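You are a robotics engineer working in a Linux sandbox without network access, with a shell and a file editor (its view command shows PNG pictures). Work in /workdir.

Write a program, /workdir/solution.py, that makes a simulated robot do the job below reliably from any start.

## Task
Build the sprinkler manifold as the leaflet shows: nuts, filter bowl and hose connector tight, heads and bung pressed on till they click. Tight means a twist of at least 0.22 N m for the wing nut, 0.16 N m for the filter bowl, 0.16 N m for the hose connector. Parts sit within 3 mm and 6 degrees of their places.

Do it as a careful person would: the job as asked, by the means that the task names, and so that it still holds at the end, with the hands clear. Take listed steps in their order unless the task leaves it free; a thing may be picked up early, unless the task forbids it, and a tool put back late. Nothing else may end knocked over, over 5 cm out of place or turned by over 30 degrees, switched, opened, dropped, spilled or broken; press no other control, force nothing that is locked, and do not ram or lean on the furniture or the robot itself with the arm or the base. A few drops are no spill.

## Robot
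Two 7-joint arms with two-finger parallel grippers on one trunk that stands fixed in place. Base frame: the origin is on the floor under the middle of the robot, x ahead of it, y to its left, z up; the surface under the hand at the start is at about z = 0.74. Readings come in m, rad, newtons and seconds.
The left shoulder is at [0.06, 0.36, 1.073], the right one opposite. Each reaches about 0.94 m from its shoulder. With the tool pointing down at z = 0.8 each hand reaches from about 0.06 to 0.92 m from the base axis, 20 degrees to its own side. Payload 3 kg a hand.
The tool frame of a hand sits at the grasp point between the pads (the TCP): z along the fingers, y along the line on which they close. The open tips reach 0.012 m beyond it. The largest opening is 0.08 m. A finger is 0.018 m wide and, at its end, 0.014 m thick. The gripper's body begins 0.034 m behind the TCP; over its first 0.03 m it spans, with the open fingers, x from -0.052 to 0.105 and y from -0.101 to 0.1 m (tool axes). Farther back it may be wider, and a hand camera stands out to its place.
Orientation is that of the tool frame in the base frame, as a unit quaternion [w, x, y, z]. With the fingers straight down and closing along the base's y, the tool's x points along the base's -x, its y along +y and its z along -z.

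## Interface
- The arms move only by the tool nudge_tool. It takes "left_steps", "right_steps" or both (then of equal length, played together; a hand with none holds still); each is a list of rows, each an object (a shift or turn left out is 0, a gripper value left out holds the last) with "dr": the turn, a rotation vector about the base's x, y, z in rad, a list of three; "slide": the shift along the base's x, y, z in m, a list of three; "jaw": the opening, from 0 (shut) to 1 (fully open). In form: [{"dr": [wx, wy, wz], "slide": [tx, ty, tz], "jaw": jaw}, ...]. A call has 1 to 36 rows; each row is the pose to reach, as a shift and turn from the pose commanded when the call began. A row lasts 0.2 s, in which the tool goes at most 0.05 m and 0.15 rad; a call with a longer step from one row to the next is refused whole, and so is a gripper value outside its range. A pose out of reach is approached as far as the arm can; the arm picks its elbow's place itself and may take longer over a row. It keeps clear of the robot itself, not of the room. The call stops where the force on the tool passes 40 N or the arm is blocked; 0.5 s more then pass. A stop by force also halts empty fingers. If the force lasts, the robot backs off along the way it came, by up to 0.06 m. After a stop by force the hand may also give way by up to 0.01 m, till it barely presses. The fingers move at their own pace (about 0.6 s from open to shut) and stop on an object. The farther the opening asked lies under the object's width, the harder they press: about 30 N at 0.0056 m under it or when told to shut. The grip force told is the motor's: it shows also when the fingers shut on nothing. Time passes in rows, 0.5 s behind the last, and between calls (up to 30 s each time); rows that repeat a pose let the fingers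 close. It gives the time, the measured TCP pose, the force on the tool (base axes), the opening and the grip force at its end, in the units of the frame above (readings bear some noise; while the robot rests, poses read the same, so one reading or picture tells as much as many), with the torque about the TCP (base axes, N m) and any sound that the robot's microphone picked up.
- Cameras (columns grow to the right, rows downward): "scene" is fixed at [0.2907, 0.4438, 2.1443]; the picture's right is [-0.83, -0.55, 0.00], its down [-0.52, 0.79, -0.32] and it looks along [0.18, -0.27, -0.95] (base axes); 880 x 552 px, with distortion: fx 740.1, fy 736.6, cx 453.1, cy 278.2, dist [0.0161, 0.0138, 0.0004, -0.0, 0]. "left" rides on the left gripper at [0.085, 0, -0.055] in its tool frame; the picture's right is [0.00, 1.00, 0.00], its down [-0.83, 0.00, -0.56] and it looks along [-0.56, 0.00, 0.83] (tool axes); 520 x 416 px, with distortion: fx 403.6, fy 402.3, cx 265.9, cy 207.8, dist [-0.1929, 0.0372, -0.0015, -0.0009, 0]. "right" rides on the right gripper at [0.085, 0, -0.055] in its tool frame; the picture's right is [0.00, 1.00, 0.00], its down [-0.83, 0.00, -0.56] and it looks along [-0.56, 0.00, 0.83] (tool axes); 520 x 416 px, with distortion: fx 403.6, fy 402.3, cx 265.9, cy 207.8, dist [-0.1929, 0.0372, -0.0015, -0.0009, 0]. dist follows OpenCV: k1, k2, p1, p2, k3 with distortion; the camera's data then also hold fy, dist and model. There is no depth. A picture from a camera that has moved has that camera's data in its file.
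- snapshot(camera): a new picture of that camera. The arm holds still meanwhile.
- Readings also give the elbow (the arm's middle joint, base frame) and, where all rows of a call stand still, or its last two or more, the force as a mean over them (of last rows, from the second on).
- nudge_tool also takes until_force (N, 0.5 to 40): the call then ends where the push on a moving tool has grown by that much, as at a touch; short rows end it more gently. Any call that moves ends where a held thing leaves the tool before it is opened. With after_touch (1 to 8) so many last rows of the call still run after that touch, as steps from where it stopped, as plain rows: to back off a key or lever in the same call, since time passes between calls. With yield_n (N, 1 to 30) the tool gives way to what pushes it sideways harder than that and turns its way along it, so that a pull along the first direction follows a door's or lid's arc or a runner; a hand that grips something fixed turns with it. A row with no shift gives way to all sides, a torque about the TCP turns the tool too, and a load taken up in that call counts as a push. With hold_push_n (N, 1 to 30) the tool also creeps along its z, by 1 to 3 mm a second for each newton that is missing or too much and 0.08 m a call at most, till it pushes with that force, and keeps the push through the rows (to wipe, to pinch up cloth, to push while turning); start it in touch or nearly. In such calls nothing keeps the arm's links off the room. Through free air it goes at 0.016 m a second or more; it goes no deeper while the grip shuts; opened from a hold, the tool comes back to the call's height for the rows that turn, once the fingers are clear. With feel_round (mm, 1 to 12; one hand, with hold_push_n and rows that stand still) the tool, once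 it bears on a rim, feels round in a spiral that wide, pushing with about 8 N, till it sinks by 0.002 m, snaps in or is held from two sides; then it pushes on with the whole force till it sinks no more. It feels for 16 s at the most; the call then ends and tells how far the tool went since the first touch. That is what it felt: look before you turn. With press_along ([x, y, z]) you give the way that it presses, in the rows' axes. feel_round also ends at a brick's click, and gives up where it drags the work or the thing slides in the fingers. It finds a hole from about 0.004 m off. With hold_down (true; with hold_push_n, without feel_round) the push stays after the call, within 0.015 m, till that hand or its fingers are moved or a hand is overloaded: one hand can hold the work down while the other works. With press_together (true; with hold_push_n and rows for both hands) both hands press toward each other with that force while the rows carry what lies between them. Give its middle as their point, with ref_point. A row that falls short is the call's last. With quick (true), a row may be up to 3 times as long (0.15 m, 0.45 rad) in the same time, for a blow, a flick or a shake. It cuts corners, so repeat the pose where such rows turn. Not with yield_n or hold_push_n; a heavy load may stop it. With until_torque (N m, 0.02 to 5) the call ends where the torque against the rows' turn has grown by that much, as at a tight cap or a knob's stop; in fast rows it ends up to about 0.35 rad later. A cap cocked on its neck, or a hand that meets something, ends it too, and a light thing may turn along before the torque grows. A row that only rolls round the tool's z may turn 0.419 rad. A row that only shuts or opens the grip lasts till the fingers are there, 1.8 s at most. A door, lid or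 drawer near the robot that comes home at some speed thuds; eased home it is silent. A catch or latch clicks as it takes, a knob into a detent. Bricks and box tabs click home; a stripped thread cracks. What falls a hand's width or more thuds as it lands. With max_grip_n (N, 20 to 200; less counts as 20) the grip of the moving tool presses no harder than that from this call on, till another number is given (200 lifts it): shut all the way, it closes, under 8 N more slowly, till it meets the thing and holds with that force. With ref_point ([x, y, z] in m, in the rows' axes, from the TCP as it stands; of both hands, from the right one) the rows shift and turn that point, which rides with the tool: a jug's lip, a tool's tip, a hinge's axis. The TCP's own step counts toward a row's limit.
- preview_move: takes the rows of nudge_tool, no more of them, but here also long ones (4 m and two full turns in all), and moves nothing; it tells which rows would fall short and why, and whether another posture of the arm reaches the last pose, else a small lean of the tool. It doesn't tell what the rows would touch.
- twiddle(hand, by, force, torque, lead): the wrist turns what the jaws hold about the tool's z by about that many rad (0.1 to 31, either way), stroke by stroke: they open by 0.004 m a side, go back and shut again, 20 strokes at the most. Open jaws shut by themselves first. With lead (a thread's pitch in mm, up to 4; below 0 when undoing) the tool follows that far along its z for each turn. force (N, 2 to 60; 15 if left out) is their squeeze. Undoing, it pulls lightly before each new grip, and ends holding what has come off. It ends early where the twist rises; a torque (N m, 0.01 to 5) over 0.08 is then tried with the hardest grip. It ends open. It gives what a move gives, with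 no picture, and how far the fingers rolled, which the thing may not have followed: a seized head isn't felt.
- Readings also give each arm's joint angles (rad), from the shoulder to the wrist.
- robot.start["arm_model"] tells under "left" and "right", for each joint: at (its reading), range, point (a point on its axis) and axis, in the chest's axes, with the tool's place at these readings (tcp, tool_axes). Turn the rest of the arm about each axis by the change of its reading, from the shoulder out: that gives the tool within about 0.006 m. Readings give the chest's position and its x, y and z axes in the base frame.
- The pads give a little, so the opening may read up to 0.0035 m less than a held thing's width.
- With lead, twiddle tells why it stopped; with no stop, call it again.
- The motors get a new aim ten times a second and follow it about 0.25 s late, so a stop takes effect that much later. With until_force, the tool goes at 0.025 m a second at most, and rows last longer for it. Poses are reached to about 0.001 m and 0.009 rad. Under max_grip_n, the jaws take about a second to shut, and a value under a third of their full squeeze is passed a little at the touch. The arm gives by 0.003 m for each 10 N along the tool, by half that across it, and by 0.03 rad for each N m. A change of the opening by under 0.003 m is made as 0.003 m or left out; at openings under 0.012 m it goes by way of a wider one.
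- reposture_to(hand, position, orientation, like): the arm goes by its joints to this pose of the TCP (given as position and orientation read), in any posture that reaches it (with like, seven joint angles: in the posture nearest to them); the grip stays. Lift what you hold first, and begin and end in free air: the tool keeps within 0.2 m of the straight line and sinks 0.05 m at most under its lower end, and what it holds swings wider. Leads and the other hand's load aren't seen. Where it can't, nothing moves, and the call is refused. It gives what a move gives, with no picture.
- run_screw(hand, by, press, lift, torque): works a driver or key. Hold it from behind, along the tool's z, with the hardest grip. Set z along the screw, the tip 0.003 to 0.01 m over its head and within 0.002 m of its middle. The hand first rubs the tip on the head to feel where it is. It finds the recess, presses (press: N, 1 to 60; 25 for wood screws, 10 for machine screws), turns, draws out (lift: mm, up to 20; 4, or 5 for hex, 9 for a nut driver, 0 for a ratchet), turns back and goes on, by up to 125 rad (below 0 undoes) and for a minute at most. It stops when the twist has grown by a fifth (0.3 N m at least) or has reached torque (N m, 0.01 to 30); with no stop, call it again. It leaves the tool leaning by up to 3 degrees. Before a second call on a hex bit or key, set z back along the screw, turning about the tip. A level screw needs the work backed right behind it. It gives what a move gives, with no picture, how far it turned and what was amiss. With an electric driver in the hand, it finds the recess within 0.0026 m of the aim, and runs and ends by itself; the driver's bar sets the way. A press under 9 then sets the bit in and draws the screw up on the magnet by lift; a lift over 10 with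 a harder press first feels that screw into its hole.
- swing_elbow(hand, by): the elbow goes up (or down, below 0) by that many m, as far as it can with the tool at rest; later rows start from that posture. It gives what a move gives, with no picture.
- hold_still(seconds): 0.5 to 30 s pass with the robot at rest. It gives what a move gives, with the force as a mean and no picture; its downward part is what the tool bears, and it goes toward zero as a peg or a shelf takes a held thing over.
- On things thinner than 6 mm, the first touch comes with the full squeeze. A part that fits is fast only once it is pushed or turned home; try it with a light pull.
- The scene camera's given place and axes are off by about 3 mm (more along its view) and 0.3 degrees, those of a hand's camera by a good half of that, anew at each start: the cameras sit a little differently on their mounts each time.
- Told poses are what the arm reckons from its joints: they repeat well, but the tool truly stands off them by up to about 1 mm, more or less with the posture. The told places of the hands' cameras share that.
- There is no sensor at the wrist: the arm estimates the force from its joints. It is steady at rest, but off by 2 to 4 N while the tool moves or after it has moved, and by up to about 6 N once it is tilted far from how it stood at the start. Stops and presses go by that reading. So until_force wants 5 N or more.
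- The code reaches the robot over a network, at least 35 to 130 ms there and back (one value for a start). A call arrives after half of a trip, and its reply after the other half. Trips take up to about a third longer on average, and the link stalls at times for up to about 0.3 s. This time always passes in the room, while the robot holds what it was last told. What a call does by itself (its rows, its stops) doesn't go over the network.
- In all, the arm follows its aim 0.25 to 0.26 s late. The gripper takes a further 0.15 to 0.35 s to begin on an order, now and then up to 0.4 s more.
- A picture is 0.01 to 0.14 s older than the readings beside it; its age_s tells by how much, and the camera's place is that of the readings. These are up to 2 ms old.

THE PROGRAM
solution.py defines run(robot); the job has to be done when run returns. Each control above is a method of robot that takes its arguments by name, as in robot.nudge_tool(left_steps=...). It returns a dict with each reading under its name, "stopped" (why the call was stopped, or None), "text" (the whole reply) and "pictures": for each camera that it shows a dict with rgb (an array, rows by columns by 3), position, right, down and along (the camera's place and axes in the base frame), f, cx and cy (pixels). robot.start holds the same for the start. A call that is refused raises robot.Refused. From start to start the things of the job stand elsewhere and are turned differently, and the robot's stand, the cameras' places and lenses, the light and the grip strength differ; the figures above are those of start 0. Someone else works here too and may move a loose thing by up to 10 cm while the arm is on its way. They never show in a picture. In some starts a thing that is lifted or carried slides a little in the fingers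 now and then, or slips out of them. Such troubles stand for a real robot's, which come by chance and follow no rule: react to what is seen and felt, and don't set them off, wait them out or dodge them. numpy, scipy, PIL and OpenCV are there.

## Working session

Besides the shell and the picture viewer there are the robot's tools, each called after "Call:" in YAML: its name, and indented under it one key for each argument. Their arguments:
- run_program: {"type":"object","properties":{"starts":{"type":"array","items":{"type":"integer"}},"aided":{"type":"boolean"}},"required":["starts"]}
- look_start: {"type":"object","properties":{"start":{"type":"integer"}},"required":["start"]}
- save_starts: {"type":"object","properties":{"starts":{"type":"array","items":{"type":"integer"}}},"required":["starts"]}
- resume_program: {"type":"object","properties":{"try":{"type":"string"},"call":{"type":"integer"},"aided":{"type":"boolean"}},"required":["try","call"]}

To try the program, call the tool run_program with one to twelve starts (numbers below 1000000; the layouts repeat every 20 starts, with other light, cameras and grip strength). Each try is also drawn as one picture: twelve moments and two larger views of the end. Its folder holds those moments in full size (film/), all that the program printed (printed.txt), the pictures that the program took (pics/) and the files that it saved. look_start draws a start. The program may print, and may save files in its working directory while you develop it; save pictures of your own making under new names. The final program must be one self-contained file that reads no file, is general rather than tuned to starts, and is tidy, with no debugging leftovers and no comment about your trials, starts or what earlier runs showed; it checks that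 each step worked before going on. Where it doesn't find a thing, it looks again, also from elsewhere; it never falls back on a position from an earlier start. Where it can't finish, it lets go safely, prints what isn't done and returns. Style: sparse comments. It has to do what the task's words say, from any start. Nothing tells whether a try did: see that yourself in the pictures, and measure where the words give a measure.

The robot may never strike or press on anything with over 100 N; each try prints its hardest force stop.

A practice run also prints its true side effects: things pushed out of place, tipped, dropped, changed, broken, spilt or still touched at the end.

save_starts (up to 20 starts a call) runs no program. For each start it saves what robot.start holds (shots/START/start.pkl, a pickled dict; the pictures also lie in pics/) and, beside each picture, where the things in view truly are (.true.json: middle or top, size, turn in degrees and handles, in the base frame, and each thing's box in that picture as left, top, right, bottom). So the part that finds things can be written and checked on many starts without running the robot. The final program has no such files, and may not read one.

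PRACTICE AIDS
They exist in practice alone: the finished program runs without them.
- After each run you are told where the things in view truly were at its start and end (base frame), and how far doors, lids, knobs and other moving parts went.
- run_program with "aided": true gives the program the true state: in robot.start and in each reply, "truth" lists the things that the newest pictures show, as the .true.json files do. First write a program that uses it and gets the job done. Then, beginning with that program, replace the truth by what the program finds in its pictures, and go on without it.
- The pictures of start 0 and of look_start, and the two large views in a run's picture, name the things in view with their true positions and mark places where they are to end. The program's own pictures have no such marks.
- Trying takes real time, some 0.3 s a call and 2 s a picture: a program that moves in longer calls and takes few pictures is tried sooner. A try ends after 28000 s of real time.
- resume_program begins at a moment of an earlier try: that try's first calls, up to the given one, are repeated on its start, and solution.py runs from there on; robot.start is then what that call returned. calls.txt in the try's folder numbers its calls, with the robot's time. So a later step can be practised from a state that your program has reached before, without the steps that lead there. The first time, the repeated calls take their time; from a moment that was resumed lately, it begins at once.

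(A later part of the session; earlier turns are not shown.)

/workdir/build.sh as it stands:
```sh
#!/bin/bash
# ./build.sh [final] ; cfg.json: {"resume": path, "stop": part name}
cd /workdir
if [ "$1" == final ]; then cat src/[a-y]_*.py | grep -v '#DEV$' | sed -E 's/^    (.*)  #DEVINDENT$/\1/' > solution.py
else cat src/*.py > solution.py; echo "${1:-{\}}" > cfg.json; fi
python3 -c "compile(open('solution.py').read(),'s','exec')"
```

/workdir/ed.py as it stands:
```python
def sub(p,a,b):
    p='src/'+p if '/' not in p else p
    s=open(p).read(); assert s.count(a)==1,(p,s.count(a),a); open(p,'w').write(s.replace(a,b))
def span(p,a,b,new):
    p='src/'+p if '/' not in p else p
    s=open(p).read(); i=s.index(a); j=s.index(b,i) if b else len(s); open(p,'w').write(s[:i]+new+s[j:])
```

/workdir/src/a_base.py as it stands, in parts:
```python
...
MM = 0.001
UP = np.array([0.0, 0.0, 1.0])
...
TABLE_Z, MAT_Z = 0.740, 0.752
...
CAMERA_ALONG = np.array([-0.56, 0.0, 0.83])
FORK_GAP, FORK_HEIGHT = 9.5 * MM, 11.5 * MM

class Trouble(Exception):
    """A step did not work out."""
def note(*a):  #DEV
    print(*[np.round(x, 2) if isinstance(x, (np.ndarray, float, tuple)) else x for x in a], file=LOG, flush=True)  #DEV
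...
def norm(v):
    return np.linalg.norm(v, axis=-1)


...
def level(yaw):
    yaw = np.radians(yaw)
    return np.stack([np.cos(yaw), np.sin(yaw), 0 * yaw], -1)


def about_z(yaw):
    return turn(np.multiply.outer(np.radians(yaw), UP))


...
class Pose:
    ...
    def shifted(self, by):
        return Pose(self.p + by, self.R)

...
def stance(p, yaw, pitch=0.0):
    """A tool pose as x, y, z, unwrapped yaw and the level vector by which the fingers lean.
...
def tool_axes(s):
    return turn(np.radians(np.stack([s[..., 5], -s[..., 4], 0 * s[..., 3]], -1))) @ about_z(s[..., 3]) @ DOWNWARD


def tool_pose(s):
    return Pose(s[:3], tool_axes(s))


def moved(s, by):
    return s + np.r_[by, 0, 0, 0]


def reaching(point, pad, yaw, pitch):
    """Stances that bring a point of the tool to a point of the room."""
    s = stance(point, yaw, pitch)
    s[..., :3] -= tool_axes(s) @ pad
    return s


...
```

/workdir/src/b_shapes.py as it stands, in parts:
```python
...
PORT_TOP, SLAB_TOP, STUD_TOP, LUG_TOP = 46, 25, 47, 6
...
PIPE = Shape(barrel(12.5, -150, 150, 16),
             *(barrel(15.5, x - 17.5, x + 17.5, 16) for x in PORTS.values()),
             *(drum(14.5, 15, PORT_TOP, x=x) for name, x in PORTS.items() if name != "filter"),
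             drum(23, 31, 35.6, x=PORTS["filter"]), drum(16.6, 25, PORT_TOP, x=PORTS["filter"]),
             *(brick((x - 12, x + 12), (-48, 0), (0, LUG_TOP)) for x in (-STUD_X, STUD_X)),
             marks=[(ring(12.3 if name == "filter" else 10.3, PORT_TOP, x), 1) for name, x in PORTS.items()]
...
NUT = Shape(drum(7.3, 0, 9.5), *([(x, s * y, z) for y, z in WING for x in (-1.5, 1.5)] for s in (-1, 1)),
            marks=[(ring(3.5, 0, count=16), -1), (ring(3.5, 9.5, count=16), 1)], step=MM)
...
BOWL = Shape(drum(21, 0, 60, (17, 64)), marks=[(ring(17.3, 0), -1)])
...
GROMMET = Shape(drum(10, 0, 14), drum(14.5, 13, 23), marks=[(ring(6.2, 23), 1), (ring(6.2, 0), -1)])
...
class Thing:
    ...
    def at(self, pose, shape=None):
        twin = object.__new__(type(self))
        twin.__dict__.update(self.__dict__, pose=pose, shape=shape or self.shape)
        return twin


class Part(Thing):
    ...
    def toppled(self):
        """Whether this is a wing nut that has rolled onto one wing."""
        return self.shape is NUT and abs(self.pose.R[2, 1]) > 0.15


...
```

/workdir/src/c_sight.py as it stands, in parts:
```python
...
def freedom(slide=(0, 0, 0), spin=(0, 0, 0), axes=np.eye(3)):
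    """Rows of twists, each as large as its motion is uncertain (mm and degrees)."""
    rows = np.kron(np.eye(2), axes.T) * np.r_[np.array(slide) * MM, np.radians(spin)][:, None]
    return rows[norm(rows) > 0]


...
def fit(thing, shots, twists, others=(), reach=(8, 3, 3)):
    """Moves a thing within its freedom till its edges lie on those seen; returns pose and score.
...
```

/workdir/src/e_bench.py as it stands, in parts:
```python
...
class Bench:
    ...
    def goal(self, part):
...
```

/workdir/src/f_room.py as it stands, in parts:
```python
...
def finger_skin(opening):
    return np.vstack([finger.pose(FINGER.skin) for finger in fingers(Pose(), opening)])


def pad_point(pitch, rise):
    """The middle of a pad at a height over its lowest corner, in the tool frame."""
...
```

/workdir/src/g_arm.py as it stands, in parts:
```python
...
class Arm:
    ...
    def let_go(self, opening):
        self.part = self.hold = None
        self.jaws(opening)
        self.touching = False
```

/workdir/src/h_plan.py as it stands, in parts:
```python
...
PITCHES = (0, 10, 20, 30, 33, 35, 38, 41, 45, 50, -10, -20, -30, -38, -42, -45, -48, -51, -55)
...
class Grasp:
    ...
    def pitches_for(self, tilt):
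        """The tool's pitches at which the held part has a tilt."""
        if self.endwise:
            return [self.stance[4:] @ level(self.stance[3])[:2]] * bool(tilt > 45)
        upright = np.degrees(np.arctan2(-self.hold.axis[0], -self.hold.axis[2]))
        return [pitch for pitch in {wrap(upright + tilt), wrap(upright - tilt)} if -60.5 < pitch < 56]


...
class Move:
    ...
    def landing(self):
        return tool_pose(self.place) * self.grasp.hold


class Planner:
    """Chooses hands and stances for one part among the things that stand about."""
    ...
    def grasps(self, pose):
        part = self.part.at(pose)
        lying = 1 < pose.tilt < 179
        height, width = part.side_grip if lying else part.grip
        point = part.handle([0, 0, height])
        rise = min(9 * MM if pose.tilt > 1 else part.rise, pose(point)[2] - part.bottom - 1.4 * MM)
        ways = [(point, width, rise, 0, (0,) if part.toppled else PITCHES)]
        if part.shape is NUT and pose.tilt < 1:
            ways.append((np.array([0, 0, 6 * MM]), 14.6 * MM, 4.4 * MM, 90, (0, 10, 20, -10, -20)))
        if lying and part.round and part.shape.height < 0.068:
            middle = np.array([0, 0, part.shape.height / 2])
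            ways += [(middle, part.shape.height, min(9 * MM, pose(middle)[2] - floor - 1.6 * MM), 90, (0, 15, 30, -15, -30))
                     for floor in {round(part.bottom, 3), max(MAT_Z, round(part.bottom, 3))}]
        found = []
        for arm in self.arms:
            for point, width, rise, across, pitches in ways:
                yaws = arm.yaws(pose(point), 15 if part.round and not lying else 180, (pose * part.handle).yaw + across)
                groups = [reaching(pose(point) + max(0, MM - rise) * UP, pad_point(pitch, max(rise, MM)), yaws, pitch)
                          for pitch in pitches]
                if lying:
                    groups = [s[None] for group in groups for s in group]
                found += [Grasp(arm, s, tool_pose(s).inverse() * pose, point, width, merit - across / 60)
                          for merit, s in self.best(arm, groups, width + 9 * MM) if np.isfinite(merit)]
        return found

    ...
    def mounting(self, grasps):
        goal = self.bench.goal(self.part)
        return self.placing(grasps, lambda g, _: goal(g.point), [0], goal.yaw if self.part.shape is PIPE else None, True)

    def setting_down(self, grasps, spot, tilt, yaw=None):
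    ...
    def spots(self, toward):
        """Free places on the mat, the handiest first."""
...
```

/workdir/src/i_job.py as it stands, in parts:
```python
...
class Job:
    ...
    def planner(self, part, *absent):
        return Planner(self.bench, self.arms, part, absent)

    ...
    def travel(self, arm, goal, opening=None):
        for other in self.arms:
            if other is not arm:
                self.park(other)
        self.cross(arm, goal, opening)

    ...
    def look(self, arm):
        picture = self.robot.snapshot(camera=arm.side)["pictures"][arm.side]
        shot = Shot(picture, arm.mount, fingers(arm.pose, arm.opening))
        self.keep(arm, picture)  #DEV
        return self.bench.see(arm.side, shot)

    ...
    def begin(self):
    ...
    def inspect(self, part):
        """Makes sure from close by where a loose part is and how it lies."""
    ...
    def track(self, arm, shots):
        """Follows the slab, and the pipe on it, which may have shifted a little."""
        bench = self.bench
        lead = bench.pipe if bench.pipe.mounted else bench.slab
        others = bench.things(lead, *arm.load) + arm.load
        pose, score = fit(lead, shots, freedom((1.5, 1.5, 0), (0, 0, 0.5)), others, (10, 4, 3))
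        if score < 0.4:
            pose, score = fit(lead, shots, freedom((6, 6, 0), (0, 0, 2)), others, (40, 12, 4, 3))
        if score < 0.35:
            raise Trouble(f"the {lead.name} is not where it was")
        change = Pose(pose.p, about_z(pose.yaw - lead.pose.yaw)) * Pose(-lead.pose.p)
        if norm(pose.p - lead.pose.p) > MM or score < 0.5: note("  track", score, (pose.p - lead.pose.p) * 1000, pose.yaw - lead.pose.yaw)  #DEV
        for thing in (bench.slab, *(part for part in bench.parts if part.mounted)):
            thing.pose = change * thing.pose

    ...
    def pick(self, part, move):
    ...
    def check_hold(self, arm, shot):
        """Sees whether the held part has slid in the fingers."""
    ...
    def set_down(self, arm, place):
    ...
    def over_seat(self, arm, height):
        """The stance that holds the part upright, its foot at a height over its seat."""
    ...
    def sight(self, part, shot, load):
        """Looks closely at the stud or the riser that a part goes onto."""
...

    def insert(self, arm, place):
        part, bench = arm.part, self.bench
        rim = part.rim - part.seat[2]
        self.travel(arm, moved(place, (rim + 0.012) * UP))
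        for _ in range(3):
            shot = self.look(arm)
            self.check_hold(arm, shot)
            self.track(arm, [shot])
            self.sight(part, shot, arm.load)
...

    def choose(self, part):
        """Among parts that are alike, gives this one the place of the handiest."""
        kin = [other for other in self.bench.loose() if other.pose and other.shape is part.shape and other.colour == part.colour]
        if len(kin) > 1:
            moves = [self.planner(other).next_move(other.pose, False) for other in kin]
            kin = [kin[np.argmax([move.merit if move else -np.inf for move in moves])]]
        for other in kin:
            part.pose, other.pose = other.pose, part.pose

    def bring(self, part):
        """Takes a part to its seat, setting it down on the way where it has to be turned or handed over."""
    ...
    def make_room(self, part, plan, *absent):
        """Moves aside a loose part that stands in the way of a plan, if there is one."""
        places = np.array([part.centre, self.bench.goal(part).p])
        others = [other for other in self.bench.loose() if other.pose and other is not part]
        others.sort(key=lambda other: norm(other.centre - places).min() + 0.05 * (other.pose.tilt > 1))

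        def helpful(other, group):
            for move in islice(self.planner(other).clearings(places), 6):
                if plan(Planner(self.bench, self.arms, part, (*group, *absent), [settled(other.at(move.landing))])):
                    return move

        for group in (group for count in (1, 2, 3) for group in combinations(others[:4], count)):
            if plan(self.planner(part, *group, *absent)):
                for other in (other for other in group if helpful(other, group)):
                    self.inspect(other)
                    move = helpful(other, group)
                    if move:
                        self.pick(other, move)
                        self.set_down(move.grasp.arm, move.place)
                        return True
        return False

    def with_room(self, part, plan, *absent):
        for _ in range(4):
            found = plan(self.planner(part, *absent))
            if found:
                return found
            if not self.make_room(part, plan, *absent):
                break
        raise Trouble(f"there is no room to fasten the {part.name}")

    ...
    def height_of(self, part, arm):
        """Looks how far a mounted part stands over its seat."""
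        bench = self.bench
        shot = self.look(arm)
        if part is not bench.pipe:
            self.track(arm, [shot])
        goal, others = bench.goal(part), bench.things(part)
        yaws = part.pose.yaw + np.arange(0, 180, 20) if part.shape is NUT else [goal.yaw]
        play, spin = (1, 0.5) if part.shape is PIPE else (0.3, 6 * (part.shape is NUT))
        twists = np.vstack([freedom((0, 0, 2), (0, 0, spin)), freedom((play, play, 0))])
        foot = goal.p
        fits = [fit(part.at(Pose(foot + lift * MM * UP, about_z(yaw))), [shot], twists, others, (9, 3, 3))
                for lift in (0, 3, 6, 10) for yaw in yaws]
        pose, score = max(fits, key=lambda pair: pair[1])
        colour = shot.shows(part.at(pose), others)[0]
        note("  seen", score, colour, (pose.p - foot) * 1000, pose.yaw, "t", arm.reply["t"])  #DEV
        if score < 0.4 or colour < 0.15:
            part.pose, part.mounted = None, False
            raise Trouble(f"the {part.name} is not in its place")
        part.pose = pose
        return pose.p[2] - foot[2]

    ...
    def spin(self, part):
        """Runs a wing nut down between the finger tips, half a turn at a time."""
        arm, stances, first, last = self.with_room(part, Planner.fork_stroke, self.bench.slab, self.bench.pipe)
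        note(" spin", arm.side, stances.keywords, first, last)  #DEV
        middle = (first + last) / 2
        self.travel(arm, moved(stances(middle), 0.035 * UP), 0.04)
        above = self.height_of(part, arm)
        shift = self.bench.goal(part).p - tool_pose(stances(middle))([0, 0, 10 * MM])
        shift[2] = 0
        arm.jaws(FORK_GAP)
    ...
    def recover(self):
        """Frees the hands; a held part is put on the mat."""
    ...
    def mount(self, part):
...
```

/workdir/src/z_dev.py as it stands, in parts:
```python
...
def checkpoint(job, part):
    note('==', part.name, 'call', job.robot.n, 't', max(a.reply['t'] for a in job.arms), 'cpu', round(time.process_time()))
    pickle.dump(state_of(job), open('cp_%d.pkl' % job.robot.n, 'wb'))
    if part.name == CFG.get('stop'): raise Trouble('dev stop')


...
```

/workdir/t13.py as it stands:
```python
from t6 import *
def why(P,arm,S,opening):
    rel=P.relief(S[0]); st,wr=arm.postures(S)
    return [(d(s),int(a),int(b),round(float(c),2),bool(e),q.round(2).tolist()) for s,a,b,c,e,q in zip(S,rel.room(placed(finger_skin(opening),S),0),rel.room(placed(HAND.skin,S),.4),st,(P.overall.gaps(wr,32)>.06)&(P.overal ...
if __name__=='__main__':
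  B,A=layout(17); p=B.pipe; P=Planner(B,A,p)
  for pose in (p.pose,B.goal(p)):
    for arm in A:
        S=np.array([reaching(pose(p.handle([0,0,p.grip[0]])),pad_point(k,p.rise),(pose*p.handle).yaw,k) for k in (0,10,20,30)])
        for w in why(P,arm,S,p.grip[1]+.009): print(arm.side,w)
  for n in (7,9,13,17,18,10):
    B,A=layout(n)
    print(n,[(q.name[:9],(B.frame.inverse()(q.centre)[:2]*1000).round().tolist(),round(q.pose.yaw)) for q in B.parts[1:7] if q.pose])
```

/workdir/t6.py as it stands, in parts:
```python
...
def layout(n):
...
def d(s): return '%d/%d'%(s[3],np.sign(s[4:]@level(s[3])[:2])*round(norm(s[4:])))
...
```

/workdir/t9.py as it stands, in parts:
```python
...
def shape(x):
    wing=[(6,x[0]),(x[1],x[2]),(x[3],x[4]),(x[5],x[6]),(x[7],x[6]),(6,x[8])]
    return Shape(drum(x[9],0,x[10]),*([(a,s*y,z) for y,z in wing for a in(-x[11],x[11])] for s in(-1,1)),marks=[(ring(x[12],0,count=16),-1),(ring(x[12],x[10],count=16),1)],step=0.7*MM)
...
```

```bash
cd /workdir && cat > /tmp/t.py <<'EOF'
from t13 import *
B,A=layout(17); p=B.pipe; P=Planner(B,A,p)
G=P.grasps(p.pose); print([(g.arm.side[0],d(g.stance),round(g.merit,1)) for g in G])
for g in G:
    m=P.mounting([g]); print(g.arm.side[0],d(g.stance),g.pitches_for(0),m and (d(m.place),m.merit))
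s=reaching(B.goal(p)(p.handle([0,0,p.grip[0]])),pad_point(10,p.rise),-5.,10); print(norm(s[:3]-.2*tool_axes(s)[:,2]-A[1].shoulder),A[1].shoulder,A[1].points)
B,A=layout(18); B.pipe.pose=B.goal(B.pipe); B.pipe.mounted=True; p=B.parts[1]; P=Planner(B,A,p)
for yaw in (-188,-8):
    S=np.array([reaching(p.pose([0,0,p.grip[0]]),pad_point(k,.006),float(yaw),k) for k in (-55,-45,-30,-20,-10,0,10,20,30,35)])
    for w in why(P,A[0],S,.042): print(w)
print(A[0].limits)
EOF
./py /tmp/t.py
```

```text
[('l', '-5/0', np.float64(4.3)), ('l', '-5/10', np.float64(3.6)), ('l', '-5/20', np.float64(2.6)), ('l', '-5/-10', np.float64(3.7)), ('l', '-185/-20', np.float64(2.1)), ('r', '-5/0', np.float64(4.2)), ('r', '175/10', np.float64(3.4)), ('r', '175/20', np.float64(3.0)), ('r', '175/30', np.float64(1.7)), ('r', '-5/-10', np.float64(3.9)), ('r', '-5/-20', np.float64(3.5)), ('r', '-5/-30', np.float64(2.2))]
l -5/0 [np.float64(0.0)] None
l -5/10 [np.float64(10.0)] None
l -5/20 [np.float64(20.0)] None
l -5/-10 [np.float64(-10.0)] None
l -185/-20 [np.float64(-20.0)] None
r -5/0 [np.float64(0.0)] None
r 175/10 [np.float64(10.0)] None
r 175/20 [np.float64(20.0)] None
r 175/30 [np.float64(30.0)] None
r -5/-10 [np.float64(-10.0)] None
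r -5/-20 [np.float64(-20.0)] None
r -5/-30 [np.float64(-30.0)] None
0.7846201290515035 [ 0.06   -0.3599  1.0729] [[ 0.06   -0.3599  1.0729]
 [ 0.06   -0.3599  1.0729]
 [ 0.023  -0.3617  1.3867]
 [ 0.1045 -0.3532  1.3964]
 [ 0.4701 -0.316   1.2577]
 [ 0.4701 -0.316   1.2577]
 [ 0.5577 -0.3073  1.1508]]
('-188/-55', 8, 0, 4.04, False, [-0.09, 0.95, 0.07, 2.11, -0.15, -0.87, -3.2])
('-188/-45', 8, 5, 3.44, True, [-0.08, 0.85, 0.07, 2.14, -0.14, -0.63, -3.19])
('-188/-30', 8, 0, 2.47, True, [-0.08, 0.75, 0.09, 2.12, -0.1, -0.24, -3.21])
('-188/-20', 8, 0, 1.79, True, [0.03, 0.71, 0.03, 2.05, 0.25, 0.03, -3.48])
('-188/-10', 8, 0, 1.12, True, [0.03, 0.71, 0.0, 1.96, 0.06, 0.3, -3.3])
('-188/0', 8, 0, 0.43, True, [0.04, 0.74, 0.0, 1.82, 0.0, 0.58, -3.25])
('-188/10', 8, 0, 0.22, True, [0.04, 0.81, -0.0, 1.65, -0.02, 0.86, -3.23])
('-188/20', 8, 0, 0.19, True, [0.04, 0.91, -0.0, 1.44, -0.04, 1.14, -3.22])
('-188/30', 8, 0, 0.19, True, [0.05, 1.05, -0.0, 1.18, -0.04, 1.44, -3.21])
('-188/35', 8, 0, 0.19, True, [0.05, 1.15, -0.0, 1.0, -0.05, 1.6, -3.22])
('-8/-55', 8, 0, 400.44, False, [0.08, 1.97, -0.01, 0.55, -0.17, 2.85, -0.22])
('-8/-45', 8, 0, 106.35, True, [0.06, 1.52, -0.0, 0.55, -0.06, 2.08, -0.09])
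('-8/-30', 8, 0, 0.0, True, [0.05, 1.05, -0.0, 1.18, -0.04, 1.44, -0.07])
('-8/-20', 8, 0, 0.0, True, [0.04, 0.91, -0.0, 1.44, -0.04, 1.14, -0.08])
('-8/-10', 8, 0, 0.0, True, [0.04, 0.81, -0.0, 1.65, -0.02, 0.86, -0.08])
('-8/0', 8, 0, 0.43, True, [0.04, 0.74, 0.0, 1.82, 0.0, 0.58, -0.1])
('-8/10', 8, 0, 1.12, True, [0.03, 0.71, 0.0, 1.96, 0.06, 0.3, -0.16])
('-8/20', 8, 0, 1.79, True, [0.03, 0.71, 0.03, 2.05, 0.25, 0.03, -0.34])
('-8/30', 8, 1, 2.47, True, [-0.08, 0.75, 0.09, 2.12, -0.1, -0.24, -0.07])
('-8/35', 8, 0, 2.8, True, [-0.08, 0.78, 0.08, 2.13, -0.13, -0.37, -0.04])
[[-2.86234  2.86234]
 [-1.72788  1.72788]
 [-2.86234  2.86234]
 [ 0.10472  3.03687]
 [-2.86234  2.86234]
 [-0.57596  3.12414]
 [-3.64774  2.07694]]
```

```bash
cd /workdir && cat > /tmp/e.py <<'EOF'
from ed import *
span('h_plan.py','''        point = part.handle([0, 0, height])
''','''        if lying and part.round and part.shape.height''','''        point = part.handle([0, 0, height])
        if part.toppled:
            point = point - pose.R[2] * (pose(point)[2] - part.bottom - 4.2 * MM)
        rise = min(9 * MM if pose.tilt > 1 else part.rise, pose(point)[2] - part.bottom - 1.4 * MM)
        ways = [(point, width, rise, 0, PITCHES)]
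        if part.shape is NUT and pose.tilt < 1:
            ways.append((np.array([0, 0, 6 * MM]), 14.6 * MM, 4.4 * MM, 90, (0, 10, 20, -10, -20)))
        if part.shape is NUT and abs(pose.tilt - 90) < 5:
            ways += [(np.array([0, y, 9.5]) * MM, 19 * MM, (5.9 + y * pose.R[2, 1]) * MM, 90, (0, 10, -10))
                     for y in (-8.5, 8.5) if y * pose.R[2, 1] > -1]
''')
sub('h_plan.py','''                if lying:
                    groups''','''                if lying or part.shape is PIPE:
                    groups''')
sub('b_shapes.py','''        """Whether this is a wing nut that has rolled onto one wing."""
        return self.shape is NUT and abs(self.pose.R[2, 1]) > 0.15''','''        """Whether this is a wing nut that has sunk onto a wing."""
        return self.shape is NUT and (abs(self.pose.R[2, 1]) > 0.15 or 100 < self.pose.tilt < 140)''')
span('i_job.py','''        pose, score = fit(lead, shots, freedom((1.5''','''        if score < 0.35:
            raise Trouble(f"the {lead''','''        flat = lead.at(Pose([*lead.pose.p[:2], MAT_Z + SLAB_TOP * MM * (lead is bench.pipe)], lead.pose.R))
        for slide, reach in ((1.5, (10, 4, 3)), (6, (40, 12, 4, 3))):
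            twists = np.vstack([freedom((slide, slide, 0), (0, 0, slide / 3)), freedom((0, 0, 0.5 * (lead is bench.pipe)))])
            pose, score = fit(flat, shots, twists, others, reach)
            if score > 0.4:
                break
''')
span('i_job.py','''    def insert(self, arm, place):''','''    def choose(''','''    def aim(self, arm, height):
        """Looks from a little higher up and returns the stance that holds the part at a height over its seat."""
        for _ in range(4):
            shot = self.look(arm)
            self.check_hold(arm, shot)
            self.track(arm, [shot])
            self.sight(arm.part, shot, arm.load)
            s = self.over_seat(arm, height)
            if norm((s - arm.at)[:2]) < 0.004 and norm((s - arm.at)[3:]) < 3:
                return s
            arm.move(moved(s, 0.008 * UP), step=0.004)
        raise Trouble(f"the {arm.part.name} does not line up")

    def insert(self, arm, place):
        part, bench = arm.part, self.bench
        rim = part.rim - part.seat[2]
        forces = [7] + [force for force in (13, 20, 27, 34) if force <= part.push and part.shape is not GROMMET]
        self.travel(arm, moved(place, (rim + 0.012) * UP))
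        for offset in SEARCH:
            start = self.aim(arm, rim + 0.004)
            start = moved(start, about_z(start[3]) @ np.r_[offset, 0] * MM)
            arm.move(moved(start, 0.008 * UP), start, step=0.004)
            arm.touching, arm.at[:2] = True, arm.pose.p[:2]
            arm.move(start)
            for force in forces:
                way = 0.012 if part.shape is GROMMET else rim + 0.01 + force * 0.0006
                arm.move(moved(start, -way * UP), step=0.001, until_force=force)
                sunk = bench.goal(part).p[2] + rim - (arm.pose * arm.hold).p[2]
                note("  push", force, "%.1f/%.0f" % (sunk * 1000, rim * 1000), (arm.pose.p - start[:3])[:2] * 1000, offset if any(offset) else "")  #DEV
                if arm.snapped or sunk < (force - 8) * 0.00018 - 0.002 * (force < 8):
                    break
            if sunk > 0.0025 + 0.0015 * (len(forces) > 1) or part.shape is BOWL:
                break
            arm.rise(0.012 + sunk, step=0.004)
            arm.touching = False
        else:
            raise Trouble(f"the {part.name} does not go in")
        part.pose, part.mounted, part.clicked = arm.pose * arm.hold, True, arm.snapped
        arm.let_go(arm.grasp.width + 6 * MM)
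        arm.rise(0.035)
        return arm

''')
sub('a_base.py','''FORK_GAP, FORK''','''SEARCH = [(ahead, aside) for aside in (0, 1.2, -1.2) for ahead in (0, 1.2, -1.2, 2.4, -2.4)]
FORK_GAP, FORK''')
span('i_job.py','''        for group in (group for count''','''    def with_room''','''        enough = []
        for group in (group for count in (1, 2, 3) for group in combinations(others[:5], count)):
            if not any(fewer < set(group) for fewer in enough) and plan(self.planner(part, *group, *absent)):
                enough.append(set(group))
                for other in (other for other in group if helpful(other, group)):
                    self.inspect(other)
                    move = helpful(other, group)
                    if move:
                        self.pick(other, move)
                        self.set_down(move.grasp.arm, move.place)
                        return True
        return False

''')
sub('i_job.py','''        part.pose = pose
        return pose.p[2] - foot[2]''','''        above = pose.p[2] - foot[2]
        part.pose = pose.shifted(-above * UP * (above < 1.8 * MM))
        return above''')
EOF
./py /tmp/e.py; (/usr/bin/env bash -c 'ulimit -v; ./py - <<EOF
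import sys,resource,runpy
sys.argv=["t6.py","9,17,18"]
runpy.run_path("t6.py",run_name="__main__"); print(resource.getrusage(resource.RUSAGE_SELF).ru_maxrss/1000)
EOF') | sed 's/wing nut/nut/g; s/filter //g; s/hose //g' | cut -c1-400; free -m
```

```text
unlimited
9 [ 0.77 -0.01] 22s left nut: [right nut] l -23/-10>-150/-10 m5.8E @-356,92LYING l -85/-10>0/48 m3.1 @239,-127 t31 FORK ('r', 10, 155) | right nut: l -60/20>-90/-48 m4.9 @-58,-152 t22 FORK ('l', 19, 50) | bowl: l 27/-55>-120/31 m4.8 @-60,-151 t3 TURN ('l', 0, 55, -95) | bung: l -102/30>-30/30 m5.3 | connector: l -62/38>-90/-49 m4.6 @-120,-151 t2 TURN ('l', 10, -45, -130) | long grommet: r -122/-15
17 [ 0.82 -0.08] 16s left nut: l -147/30>-120/-50 m4.7 @-59,-152 t9 FORK ('r', 10, 150) | right nut: r 25/20>120/-48 m4.4 @-61,-153 t22 FORK ('r', 19, 135) | bowl: l 7/10>-185/10 m3.4 @-120,-139LYING r -5/38>-60/-48 m3.9 @-59,-151 t3 TURN ('r', 20, 65, -15) | connector: l -45/0>-185/0 m3.4 @-120,-129LYING r -5/41>120/-46 m3.9 @-59,-124 t2 TURN ('l', 20, -45, -80)
18 [0.72 0.11] 21s left nut: l -88/20>0/-48 m3.3 @-239,-123 t22 FORK ('r', 10, 165) | right nut: l -98/0>-88/0 m3.3E @8,-152LYING r 2/10>120/-48 m3.8 @-2,-153 t32 FORK ('r', 19, 160) | bowl: l 14/-51>-120/35 m4.9 @0,-151 t3 TURN ('l', 0, 60, -90) | connector: l 12/-10>2/-10 m3.5 @-59,-129LYING r 2/38>120/-49 m4.0 @0,-151 t3 TURN ('l', 10, -45, -130)
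233.1
               total        used        free      shared  buff/cache   available
Mem:            3984         312        3629          13         262        3672
Swap:              0           0           0
```

```bash
cd /workdir && cat > x3.py <<'EOF'
def experiment(job):
    B=job.bench; job.begin(); job.checkpoint(B.pipe); job.mount(B.pipe); B.pipe.done=True
    p=B.parts[1]; job.checkpoint(p); job.choose(p)
    rng=np.random.default_rng(int(B.frame.p[0]*1e5)); W=list(rng.permutation([0,10,20,33]))
    for k in range(6):
        try:
            job.inspect(p)
            note('STATE',k,round(p.pose.tilt),round(np.degrees(np.arcsin(p.pose.R[2,1]))))
            if p.pose.tilt<1: break
            P=job.planner(p); G=[g for g in P.grasps(p.pose)]
            want=[0,10,0,*W][k]
            G.sort(key=lambda g:100*(g.endwise!=(k==2))+abs(g.stance[4:]@level(g.stance[3])[:2]-want)-3*g.merit)
            m=next(m for g in G for sp in P.spots(B.frame([0,-0.13,0]))[:5] for m in [P.setting_down([g],sp,121 if k==5 else 90,B.frame.yaw-90)] if m)
            job.pick(p,m); arm=m.grasp.arm
            if k==2 and m.grasp.endwise and not p.toppled:
                c=m.landing([0,0,.0095]); pitch=m.place[4:]@level(m.place[3])[:2]
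                m.place=max((reaching(c,m.grasp.hold([0,0,.0095]),m.place[3],pitch+b) for b in (-16,16)),key=lambda s:tool_pose(s)(finger_skin(.02))[:,2].min())
            job.travel(arm,moved(m.place,0.014*UP)); job.check_hold(arm,job.look(arm))
            job.set_down(arm,m.place)
        except (Trouble,StopIteration) as t:
            note('!!',repr(t)); job.recover()
    try:
        job.inspect(p); note('STATE',6,round(p.pose.tilt),round(np.degrees(np.arcsin(p.pose.R[2,1]))))
        job.choose=lambda p:None
        arm=job.bring(p); job.height_of(p,arm)
    except Trouble as t: note('!!',t)
    raise SystemExit
EOF
cat > mem.sh <<'EOF'
#!/bin/bash
# logs the lowest free memory while runs go on
pkill -f memloop 2>/dev/null; nohup bash -c ': memloop; for i in $(seq 900); do free -m | awk "NR==2{print \$7}"; sleep 10; done' > /tmp/mem.txt 2>&1 &
EOF
chmod +x mem.sh; ./mem.sh; ./build.sh '{"exp":"x3.py"}'
```

```text
(no output)
```

Call:
run_program:
  starts: [40,41,42,47,49,51,54,57]

```text
start 40: the program ran to its end; ended at 254 s after 134 calls; force stops 0; side effects: none; picture: runs/037_start40/film.png
truly, at the start (base frame, m): manifold pipe middle [0.53, 0.013, 0.775], turned -96.0 degrees; rubber grommet middle [0.487, -0.171, 0.763], turned 161.0 degrees; long riser middle [0.679, -0.3, 0.818], turned -96.0 degrees; rubber grommet middle [0.53, -0.242, 0.763], turned -159.0 degrees; short riser middle [0.745, -0.403, 0.762], turned 50.0 degrees; rubber grommet middle [0.451, -0.335, 0.763], turned -150.0 degrees; medium riser middle [0.686, -0.24, 0.808], turned -96.0 degrees; filter screen middle [0.518, 0.237, 0.779], turned 4.0 degrees; wing nut middle [0.564, 0.304, 0.759], turned -125.0 degrees; wing nut middle [0.555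, 0.368, 0.759], turned -53.0 degrees; red sprinkler head middle [0.598, -0.25, 0.765], turned -165.0 degrees; green sprinkler head middle [0.541, -0.177, 0.765], turned 154.0 degrees; blue sprinkler head middle [0.584, -0.091, 0.765], turned -14.0 degrees; filter bowl middle [0.687, 0.37, 0.773], turned -179.0 degrees; hose connector middle [0.754, 0.35, 0.768], turned 78.0 degrees; flushing bung middle [0.842, 0.352, 0.765], turned 54.0 degrees
truly, at the end (base frame, m): manifold pipe middle [0.665, -0.003, 0.8], turned -96.0 degrees; rubber grommet middle [0.487, -0.171, 0.763], turned 161.0 degrees; long riser middle [0.679, -0.3, 0.818], turned -96.0 degrees; rubber grommet middle [0.53, -0.242, 0.763], turned -159.0 degrees; short riser middle [0.745, -0.403, 0.762], turned 50.0 degrees; rubber grommet middle [0.451, -0.335, 0.763], turned -150.0 degrees; medium riser middle [0.686, -0.24, 0.808], turned -96.0 degrees; filter screen middle [0.518, 0.237, 0.779], turned 4.0 degrees; wing nut middle [0.564, 0.304, 0.759], turned -125.0 degrees; wing nut middle [0.646, 0.047, 0.798], turned -90.0 degrees; red sprinkler head middle [0.598, -0.25, 0.765], turned -165.0 degrees; green sprinkler head middle [0.541, -0.177, 0.765], turned 154.0 degrees; blue sprinkler head middle [0.584, -0.091, 0.765], turned -14.0 degrees; filter bowl middle [0.687, 0.37, 0.773], turned -179.0 degrees; hose connector middle [0.754, 0.35, 0.768], turned 78.0 degrees; flushing bung middle [0.842, 0.352, 0.765], turned 54.0 degrees

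start 41: the program ran to its end; ended at 328 s after 162 calls; force stops 1, the hardest at 40 N; side effects: herb line board is still touched; herb line nut0 is still touched; picture: runs/037_start41/film.png
truly, at the start (base frame, m): manifold pipe middle [0.636, 0.055, 0.775], turned -95.0 degrees; rubber grommet middle [0.635, -0.311, 0.763], turned 27.0 degrees; long riser middle [0.794, -0.252, 0.818], turned -95.0 degrees; rubber grommet middle [0.721, -0.339, 0.763], turned 71.0 degrees; short riser middle [0.653, -0.361, 0.792], turned -56.0 degrees; rubber grommet middle [0.589, -0.358, 0.763], turned -22.0 degrees; medium riser middle [0.798, -0.193, 0.808], turned -95.0 degrees; filter screen middle [0.698, 0.373, 0.779], turned -52.0 degrees; wing nut middle [0.708, 0.322, 0.759], turned 70.0 degrees; wing nut middle [0.852, 0.427, 0.759], turned 63.0 degrees; red sprinkler head middle [0.571, -0.157, 0.765], turned 77.0 degrees; green sprinkler head middle [0.571, -0.235, 0.765], turned 148.0 degrees; blue sprinkler head middle [0.569, -0.294, 0.765], turned 141.0 degrees; filter bowl middle [0.811, 0.358, 0.773], turned -37.0 degrees; hose connector middle [0.788, 0.299, 0.768], turned -2.0 degrees; flushing bung middle [0.634, 0.248, 0.765], turned 3.0 degrees
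truly, at the end (base frame, m): manifold pipe middle [0.77, 0.044, 0.8], turned -95.0 degrees; rubber grommet middle [0.635, -0.311, 0.763], turned 27.0 degrees; long riser middle [0.794, -0.252, 0.818], turned -95.0 degrees; rubber grommet middle [0.721, -0.339, 0.763], turned 71.0 degrees; short riser middle [0.653, -0.361, 0.792], turned -56.0 degrees; rubber grommet middle [0.589, -0.358, 0.763], turned -22.0 degrees; medium riser middle [0.798, -0.193, 0.808], turned -95.0 degrees; filter screen middle [0.698, 0.373, 0.779], turned -52.0 degrees; wing nut middle [0.678, 0.029, 0.76], turned 155.0 degrees; wing nut middle [0.852, 0.427, 0.759], turned 63.0 degrees; red sprinkler head middle [0.571, -0.157, 0.765], turned 77.0 degrees; green sprinkler head middle [0.571, -0.235, 0.765], turned 148.0 degrees; blue sprinkler head middle [0.569, -0.294, 0.765], turned 141.0 degrees; filter bowl middle [0.811, 0.358, 0.773], turned -37.0 degrees; hose connector middle [0.788, 0.299, 0.768], turned -2.0 degrees; flushing bung middle [0.634, 0.248, 0.765], turned 3.0 degrees

start 42: the program ran to its end; ended at 219 s after 113 calls; force stops 0; side effects: none; picture: runs/037_start42/film.png
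truly, at the start (base frame, m): manifold pipe middle [0.477, 0.055, 0.775], turned 93.0 degrees; rubber grommet middle [0.561, -0.08, 0.763], turned 93.0 degrees; long riser middle [0.704, -0.174, 0.818], turned -85.0 degrees; rubber grommet middle [0.702, -0.297, 0.763], turned -38.0 degrees; short riser middle [0.653, -0.174, 0.792], turned 69.0 degrees; rubber grommet middle [0.504, -0.322, 0.763], turned -56.0 degrees; medium riser middle [0.699, -0.115, 0.808], turned -85.0 degrees; filter screen middle [0.443, 0.311, 0.779], turned 134.0 degrees; wing nut middle [0.55, 0.091, 0.759], turned -51.0 degrees; wing nut middle [0.551, 0.377, 0.759], turned -63.0 degrees; red sprinkler head middle [0.624, -0.315, 0.765], turned -86.0 degrees; green sprinkler head middle [0.55, -0.272, 0.765], turned 177.0 degrees; blue sprinkler head middle [0.604, -0.123, 0.765], turned -85.0 degrees; filter bowl middle [0.726, 0.503, 0.773], turned 41.0 degrees; hose connector middle [0.621, 0.368, 0.768], turned -128.0 degrees; flushing bung middle [0.535, 0.472, 0.765], turned 100.0 degrees
truly, at the end (base frame, m): manifold pipe middle [0.63, 0.115, 0.8], turned -85.0 degrees; rubber grommet middle [0.561, -0.08, 0.763], turned 93.0 degrees; long riser middle [0.704, -0.174, 0.818], turned -85.0 degrees; rubber grommet middle [0.702, -0.297, 0.763], turned -38.0 degrees; short riser middle [0.653, -0.174, 0.792], turned 69.0 degrees; rubber grommet middle [0.504, -0.322, 0.763], turned -56.0 degrees; medium riser middle [0.699, -0.115, 0.808], turned -85.0 degrees; filter screen middle [0.443, 0.311, 0.779], turned 134.0 degrees; wing nut middle [0.602, 0.159, 0.798], turned -75.0 degrees; wing nut middle [0.551, 0.377, 0.759], turned -63.0 degrees; red sprinkler head middle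 [0.624, -0.315, 0.765], turned -86.0 degrees; green sprinkler head middle [0.55, -0.272, 0.765], turned 177.0 degrees; blue sprinkler head middle [0.604, -0.123, 0.765], turned -85.0 degrees; filter bowl middle [0.726, 0.503, 0.773], turned 41.0 degrees; hose connector middle [0.621, 0.368, 0.768], turned -128.0 degrees; flushing bung middle [0.535, 0.472, 0.765], turned 100.0 degrees

start 47: the program ran to its end; ended at 419 s after 203 calls; force stops 0; side effects: none; picture: runs/037_start47/film.png
truly, at the start (base frame, m): manifold pipe middle [0.59, 0.054, 0.775], turned -90.0 degrees; rubber grommet middle [0.709, -0.24, 0.763], turned 21.0 degrees; long riser middle [0.773, -0.24, 0.818], turned -90.0 degrees; rubber grommet middle [0.573, -0.25, 0.763], turned -135.0 degrees; short riser middle [0.557, -0.374, 0.792], turned -105.0 degrees; rubber grommet middle [0.636, -0.355, 0.763], turned -48.0 degrees; medium riser middle [0.773, -0.18, 0.808], turned -90.0 degrees; filter screen middle [0.744, 0.349, 0.779], turned 171.0 degrees; wing nut middle [0.574, 0.453, 0.759], turned -30.0 degrees; wing nut middle [0.57, 0.402, 0.759], turned -84.0 degrees; red sprinkler head middle [0.543, -0.141, 0.765], turned 83.0 degrees; green sprinkler head middle [0.709, -0.353, 0.765], turned 138.0 degrees; blue sprinkler head middle [0.642, -0.142, 0.765], turned -90.0 degrees; filter bowl middle [0.663, 0.395, 0.773], turned 2.0 degrees; hose connector middle [0.775, 0.422, 0.768], turned 0.0 degrees; flushing bung middle [0.575, 0.252, 0.765], turned 49.0 degrees
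truly, at the end (base frame, m): manifold pipe middle [0.726, 0.054, 0.8], turned -90.0 degrees; rubber grommet middle [0.709, -0.24, 0.763], turned 21.0 degrees; long riser middle [0.78, -0.202, 0.818], turned -75.0 degrees; rubber grommet middle [0.573, -0.25, 0.763], turned -135.0 degrees; short riser middle [0.557, -0.374, 0.792], turned -105.0 degrees; rubber grommet middle [0.636, -0.355, 0.763], turned -48.0 degrees; medium riser middle [0.779, -0.142, 0.808], turned -89.0 degrees; filter screen middle [0.744, 0.349, 0.779], turned 171.0 degrees; wing nut middle [0.668, 0.054, 0.758], turned -84.0 degrees; wing nut middle [0.57, 0.402, 0.759], turned -84.0 degrees; red sprinkler head middle [0.543, -0.141, 0.765], turned 83.0 degrees; green sprinkler head middle [0.709, -0.353, 0.765], turned 138.0 degrees; blue sprinkler head middle [0.642, -0.142, 0.765], turned -90.0 degrees; filter bowl middle [0.663, 0.395, 0.773], turned 2.0 degrees; hose connector middle [0.775, 0.422, 0.768], turned 0.0 degrees; flushing bung middle [0.575, 0.252, 0.765], turned 49.0 degrees

start 49: the program ran to its end; ended at 309 s after 162 calls; force stops 0; side effects: none; picture: runs/037_start49/film.png
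truly, at the start (base frame, m): manifold pipe middle [0.627, -0.019, 0.775], turned -88.0 degrees; rubber grommet middle [0.597, -0.453, 0.763], turned 142.0 degrees; long riser middle [0.819, -0.307, 0.818], turned -88.0 degrees; rubber grommet middle [0.612, -0.224, 0.763], turned -17.0 degrees; short riser middle [0.737, -0.415, 0.792], turned -128.0 degrees; rubber grommet middle [0.776, -0.476, 0.753], turned -32.0 degrees; medium riser middle [0.817, -0.247, 0.808], turned -88.0 degrees; filter screen middle [0.569, 0.274, 0.779], turned 141.0 degrees; wing nut middle [0.717, 0.259, 0.759], turned 5.0 degrees; wing nut middle [0.768, 0.252, 0.759], turned -23.0 degrees; red sprinkler head middle [0.86, -0.505, 0.753], turned 75.0 degrees; green sprinkler head middle [0.634, -0.387, 0.765], turned 17.0 degrees; blue sprinkler head middle [0.728, -0.238, 0.765], turned -21.0 degrees; filter bowl middle [0.608, 0.203, 0.773], turned 27.0 degrees; hose connector middle [0.747, 0.389, 0.768], turned 118.0 degrees; flushing bung middle [0.607, 0.354, 0.765], turned 153.0 degrees
truly, at the end (base frame, m): manifold pipe middle [0.762, -0.014, 0.8], turned -88.0 degrees; rubber grommet middle [0.597, -0.453, 0.763], turned 142.0 degrees; long riser middle [0.819, -0.307, 0.818], turned -88.0 degrees; rubber grommet middle [0.612, -0.224, 0.763], turned -17.0 degrees; short riser middle [0.737, -0.415, 0.792], turned -128.0 degrees; rubber grommet middle [0.776, -0.476, 0.753], turned -32.0 degrees; medium riser middle [0.817, -0.247, 0.808], turned -88.0 degrees; wing nut middle [0.693, -0.021, 0.758], turned -71.0 degrees; red sprinkler head middle [0.86, -0.505, 0.753], turned 75.0 degrees; green sprinkler head middle [0.634, -0.387, 0.765], turned 17.0 degrees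; blue sprinkler head middle [0.728, -0.238, 0.765], turned -21.0 degrees; filter bowl middle [0.608, 0.203, 0.773], turned 27.0 degrees; mounting slab middle [0.774, -0.013, 0.775], turned -88.0 degrees; manifold work board middle [0.864, -0.01, 0.746], turned -88.0 degrees; riser block middle [0.819, -0.307, 0.764], turned -88.0 degrees; manifold leaflet middle [1.048, -0.004, 0.885], turned -88.0 degrees

start 51: the program ran to its end; ended at 342 s after 175 calls; force stops 0; side effects: none; picture: runs/037_start51/film.png
truly, at the start (base frame, m): manifold pipe middle [0.648, 0.014, 0.775], turned -90.0 degrees; rubber grommet middle [0.656, -0.22, 0.763], turned -90.0 degrees; long riser middle [0.831, -0.279, 0.818], turned -90.0 degrees; rubber grommet middle [0.611, -0.253, 0.763], turned -12.0 degrees; short riser middle [0.878, -0.419, 0.792], turned 2.0 degrees; rubber grommet middle [0.74, -0.201, 0.763], turned -22.0 degrees; medium riser middle [0.831, -0.219, 0.808], turned -90.0 degrees; filter screen middle [0.598, 0.313, 0.779], turned 155.0 degrees; wing nut middle [0.698, 0.211, 0.759], turned 64.0 degrees; wing nut middle [0.709, 0.37, 0.759], turned -36.0 degrees; red sprinkler head middle [0.776, -0.353, 0.765], turned 151.0 degrees; green sprinkler head middle [0.715, -0.091, 0.765], turned 90.0 degrees; blue sprinkler head middle [0.648, -0.406, 0.765], turned 162.0 degrees; filter bowl middle [0.772, 0.298, 0.774], turned -93.0 degrees; hose connector middle [0.616, 0.384, 0.768], turned -178.0 degrees; flushing bung middle [0.616, 0.253, 0.765], turned -13.0 degrees
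truly, at the end (base frame, m): manifold pipe middle [0.783, 0.015, 0.8], turned -90.0 degrees; rubber grommet middle [0.656, -0.22, 0.763], turned -90.0 degrees; long riser middle [0.831, -0.279, 0.818], turned -90.0 degrees; rubber grommet middle [0.611, -0.253, 0.763], turned -12.0 degrees; short riser middle [0.878, -0.419, 0.792], turned 2.0 degrees; rubber grommet middle [0.74, -0.201, 0.763], turned -22.0 degrees; medium riser middle [0.831, -0.219, 0.808], turned -90.0 degrees; wing nut middle [0.716, 0.029, 0.758], turned -74.0 degrees; red sprinkler head middle [0.776, -0.353, 0.765], turned 151.0 degrees; green sprinkler head middle [0.715, -0.091, 0.765], turned 90.0 degrees; blue sprinkler head middle [0.648, -0.406, 0.765], turned 162.0 degrees; mounting slab middle [0.796, 0.016, 0.775], turned -90.0 degrees; manifold work board middle [0.886, 0.016, 0.746], turned -90.0 degrees; riser block middle [0.831, -0.279, 0.764], turned -90.0 degrees; manifold leaflet middle [1.069, 0.016, 0.885], turned -90.0 degrees
the pipe slipped out of the hand

start 54: the program ran to its end; ended at 304 s after 164 calls; force stops 1, the hardest at 40 N; side effects: none; picture: runs/037_start54/film.png
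truly, at the start (base frame, m): manifold pipe middle [0.653, 0.045, 0.775], turned 87.0 degrees; rubber grommet middle [0.602, -0.326, 0.763], turned 68.0 degrees; long riser middle [0.831, -0.253, 0.818], turned -91.0 degrees; rubber grommet middle [0.658, -0.322, 0.763], turned -89.0 degrees; short riser middle [0.879, -0.382, 0.792], turned 113.0 degrees; rubber grommet middle [0.657, -0.379, 0.763], turned -60.0 degrees; medium riser middle [0.833, -0.193, 0.808], turned -91.0 degrees; filter screen middle [0.622, 0.339, 0.779], turned -46.0 degrees; wing nut middle [0.656, 0.426, 0.759], turned -3.0 degrees; wing nut middle [0.697, 0.248, 0.759], turned -79.0 degrees; red sprinkler head middle [0.688, -0.263, 0.765], turned 86.0 degrees; green sprinkler head middle [0.676, -0.193, 0.765], turned -70.0 degrees; blue sprinkler head middle [0.607, -0.163, 0.765], turned 168.0 degrees; filter bowl middle [0.65, 0.267, 0.773], turned 179.0 degrees; hose connector middle [0.813, 0.293, 0.768], turned 168.0 degrees; flushing bung middle [0.878, 0.408, 0.765], turned -51.0 degrees
truly, at the end (base frame, m): manifold pipe middle [0.79, 0.042, 0.8], turned -91.0 degrees; rubber grommet middle [0.602, -0.326, 0.763], turned 68.0 degrees; long riser middle [0.831, -0.253, 0.818], turned -91.0 degrees; rubber grommet middle [0.658, -0.322, 0.763], turned -89.0 degrees; short riser middle [0.879, -0.382, 0.792], turned 113.0 degrees; rubber grommet middle [0.657, -0.379, 0.763], turned -60.0 degrees; medium riser middle [0.833, -0.193, 0.808], turned -91.0 degrees; filter screen middle [0.622, 0.339, 0.779], turned -46.0 degrees; wing nut middle [0.768, 0.09, 0.798], turned -89.0 degrees; wing nut middle [0.697, 0.248, 0.759], turned -79.0 degrees; red sprinkler head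 middle [0.688, -0.263, 0.765], turned 86.0 degrees; green sprinkler head middle [0.676, -0.193, 0.765], turned -70.0 degrees; blue sprinkler head middle [0.607, -0.163, 0.765], turned 168.0 degrees; filter bowl middle [0.65, 0.267, 0.773], turned 179.0 degrees; flushing bung middle [0.878, 0.408, 0.765], turned -51.0 degrees; mounting slab middle [0.803, 0.043, 0.775], turned -91.0 degrees

start 57: the program ran to its end; ended at 234 s after 107 calls; force stops 0; side effects: none; picture: runs/037_start57/film.png
truly, at the start (base frame, m): manifold pipe middle [0.671, -0.072, 0.775], turned -95.0 degrees; rubber grommet middle [0.7, -0.281, 0.763], turned -119.0 degrees; long riser middle [0.825, -0.382, 0.818], turned -95.0 degrees; rubber grommet middle [0.753, -0.357, 0.763], turned 178.0 degrees; short riser middle [0.863, -0.498, 0.792], turned -27.0 degrees; rubber grommet middle [0.647, -0.357, 0.763], turned -116.0 degrees; medium riser middle [0.831, -0.322, 0.808], turned -95.0 degrees; filter screen middle [0.811, 0.12, 0.779], turned 47.0 degrees; wing nut middle [0.717, 0.141, 0.759], turned -65.0 degrees; wing nut middle [0.67, 0.157, 0.759], turned 123.0 degrees; red sprinkler head middle [0.623, -0.517, 0.765], turned 22.0 degrees; green sprinkler head middle [0.763, -0.516, 0.765], turned 148.0 degrees; blue sprinkler head middle [0.695, -0.388, 0.765], turned 74.0 degrees; filter bowl middle [0.847, 0.32, 0.773], turned 7.0 degrees; hose connector middle [0.782, 0.334, 0.768], turned -46.0 degrees; flushing bung middle [0.664, 0.246, 0.765], turned 78.0 degrees
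truly, at the end (base frame, m): manifold pipe middle [0.806, -0.084, 0.8], turned -95.0 degrees; rubber grommet middle [0.7, -0.281, 0.763], turned -119.0 degrees; long riser middle [0.825, -0.382, 0.818], turned -95.0 degrees; rubber grommet middle [0.753, -0.357, 0.763], turned 178.0 degrees; short riser middle [0.863, -0.498, 0.792], turned -27.0 degrees; rubber grommet middle [0.647, -0.357, 0.763], turned -116.0 degrees; medium riser middle [0.831, -0.322, 0.808], turned -95.0 degrees; wing nut middle [0.717, 0.141, 0.759], turned -65.0 degrees; wing nut middle [0.734, -0.099, 0.758], turned -128.0 degrees; red sprinkler head middle [0.623, -0.517, 0.765], turned 22.0 degrees; green sprinkler head middle [0.763, -0.516, 0.765], turned 148.0 degrees; blue sprinkler head middle [0.695, -0.388, 0.765], turned 74.0 degrees; filter bowl middle [0.847, 0.32, 0.773], turned 7.0 degrees; hose connector middle [0.782, 0.334, 0.768], turned -46.0 degrees; flushing bung middle [0.664, 0.246, 0.765], turned 78.0 degrees; mounting slab middle [0.818, -0.085, 0.775], turned -95.0 degrees
```

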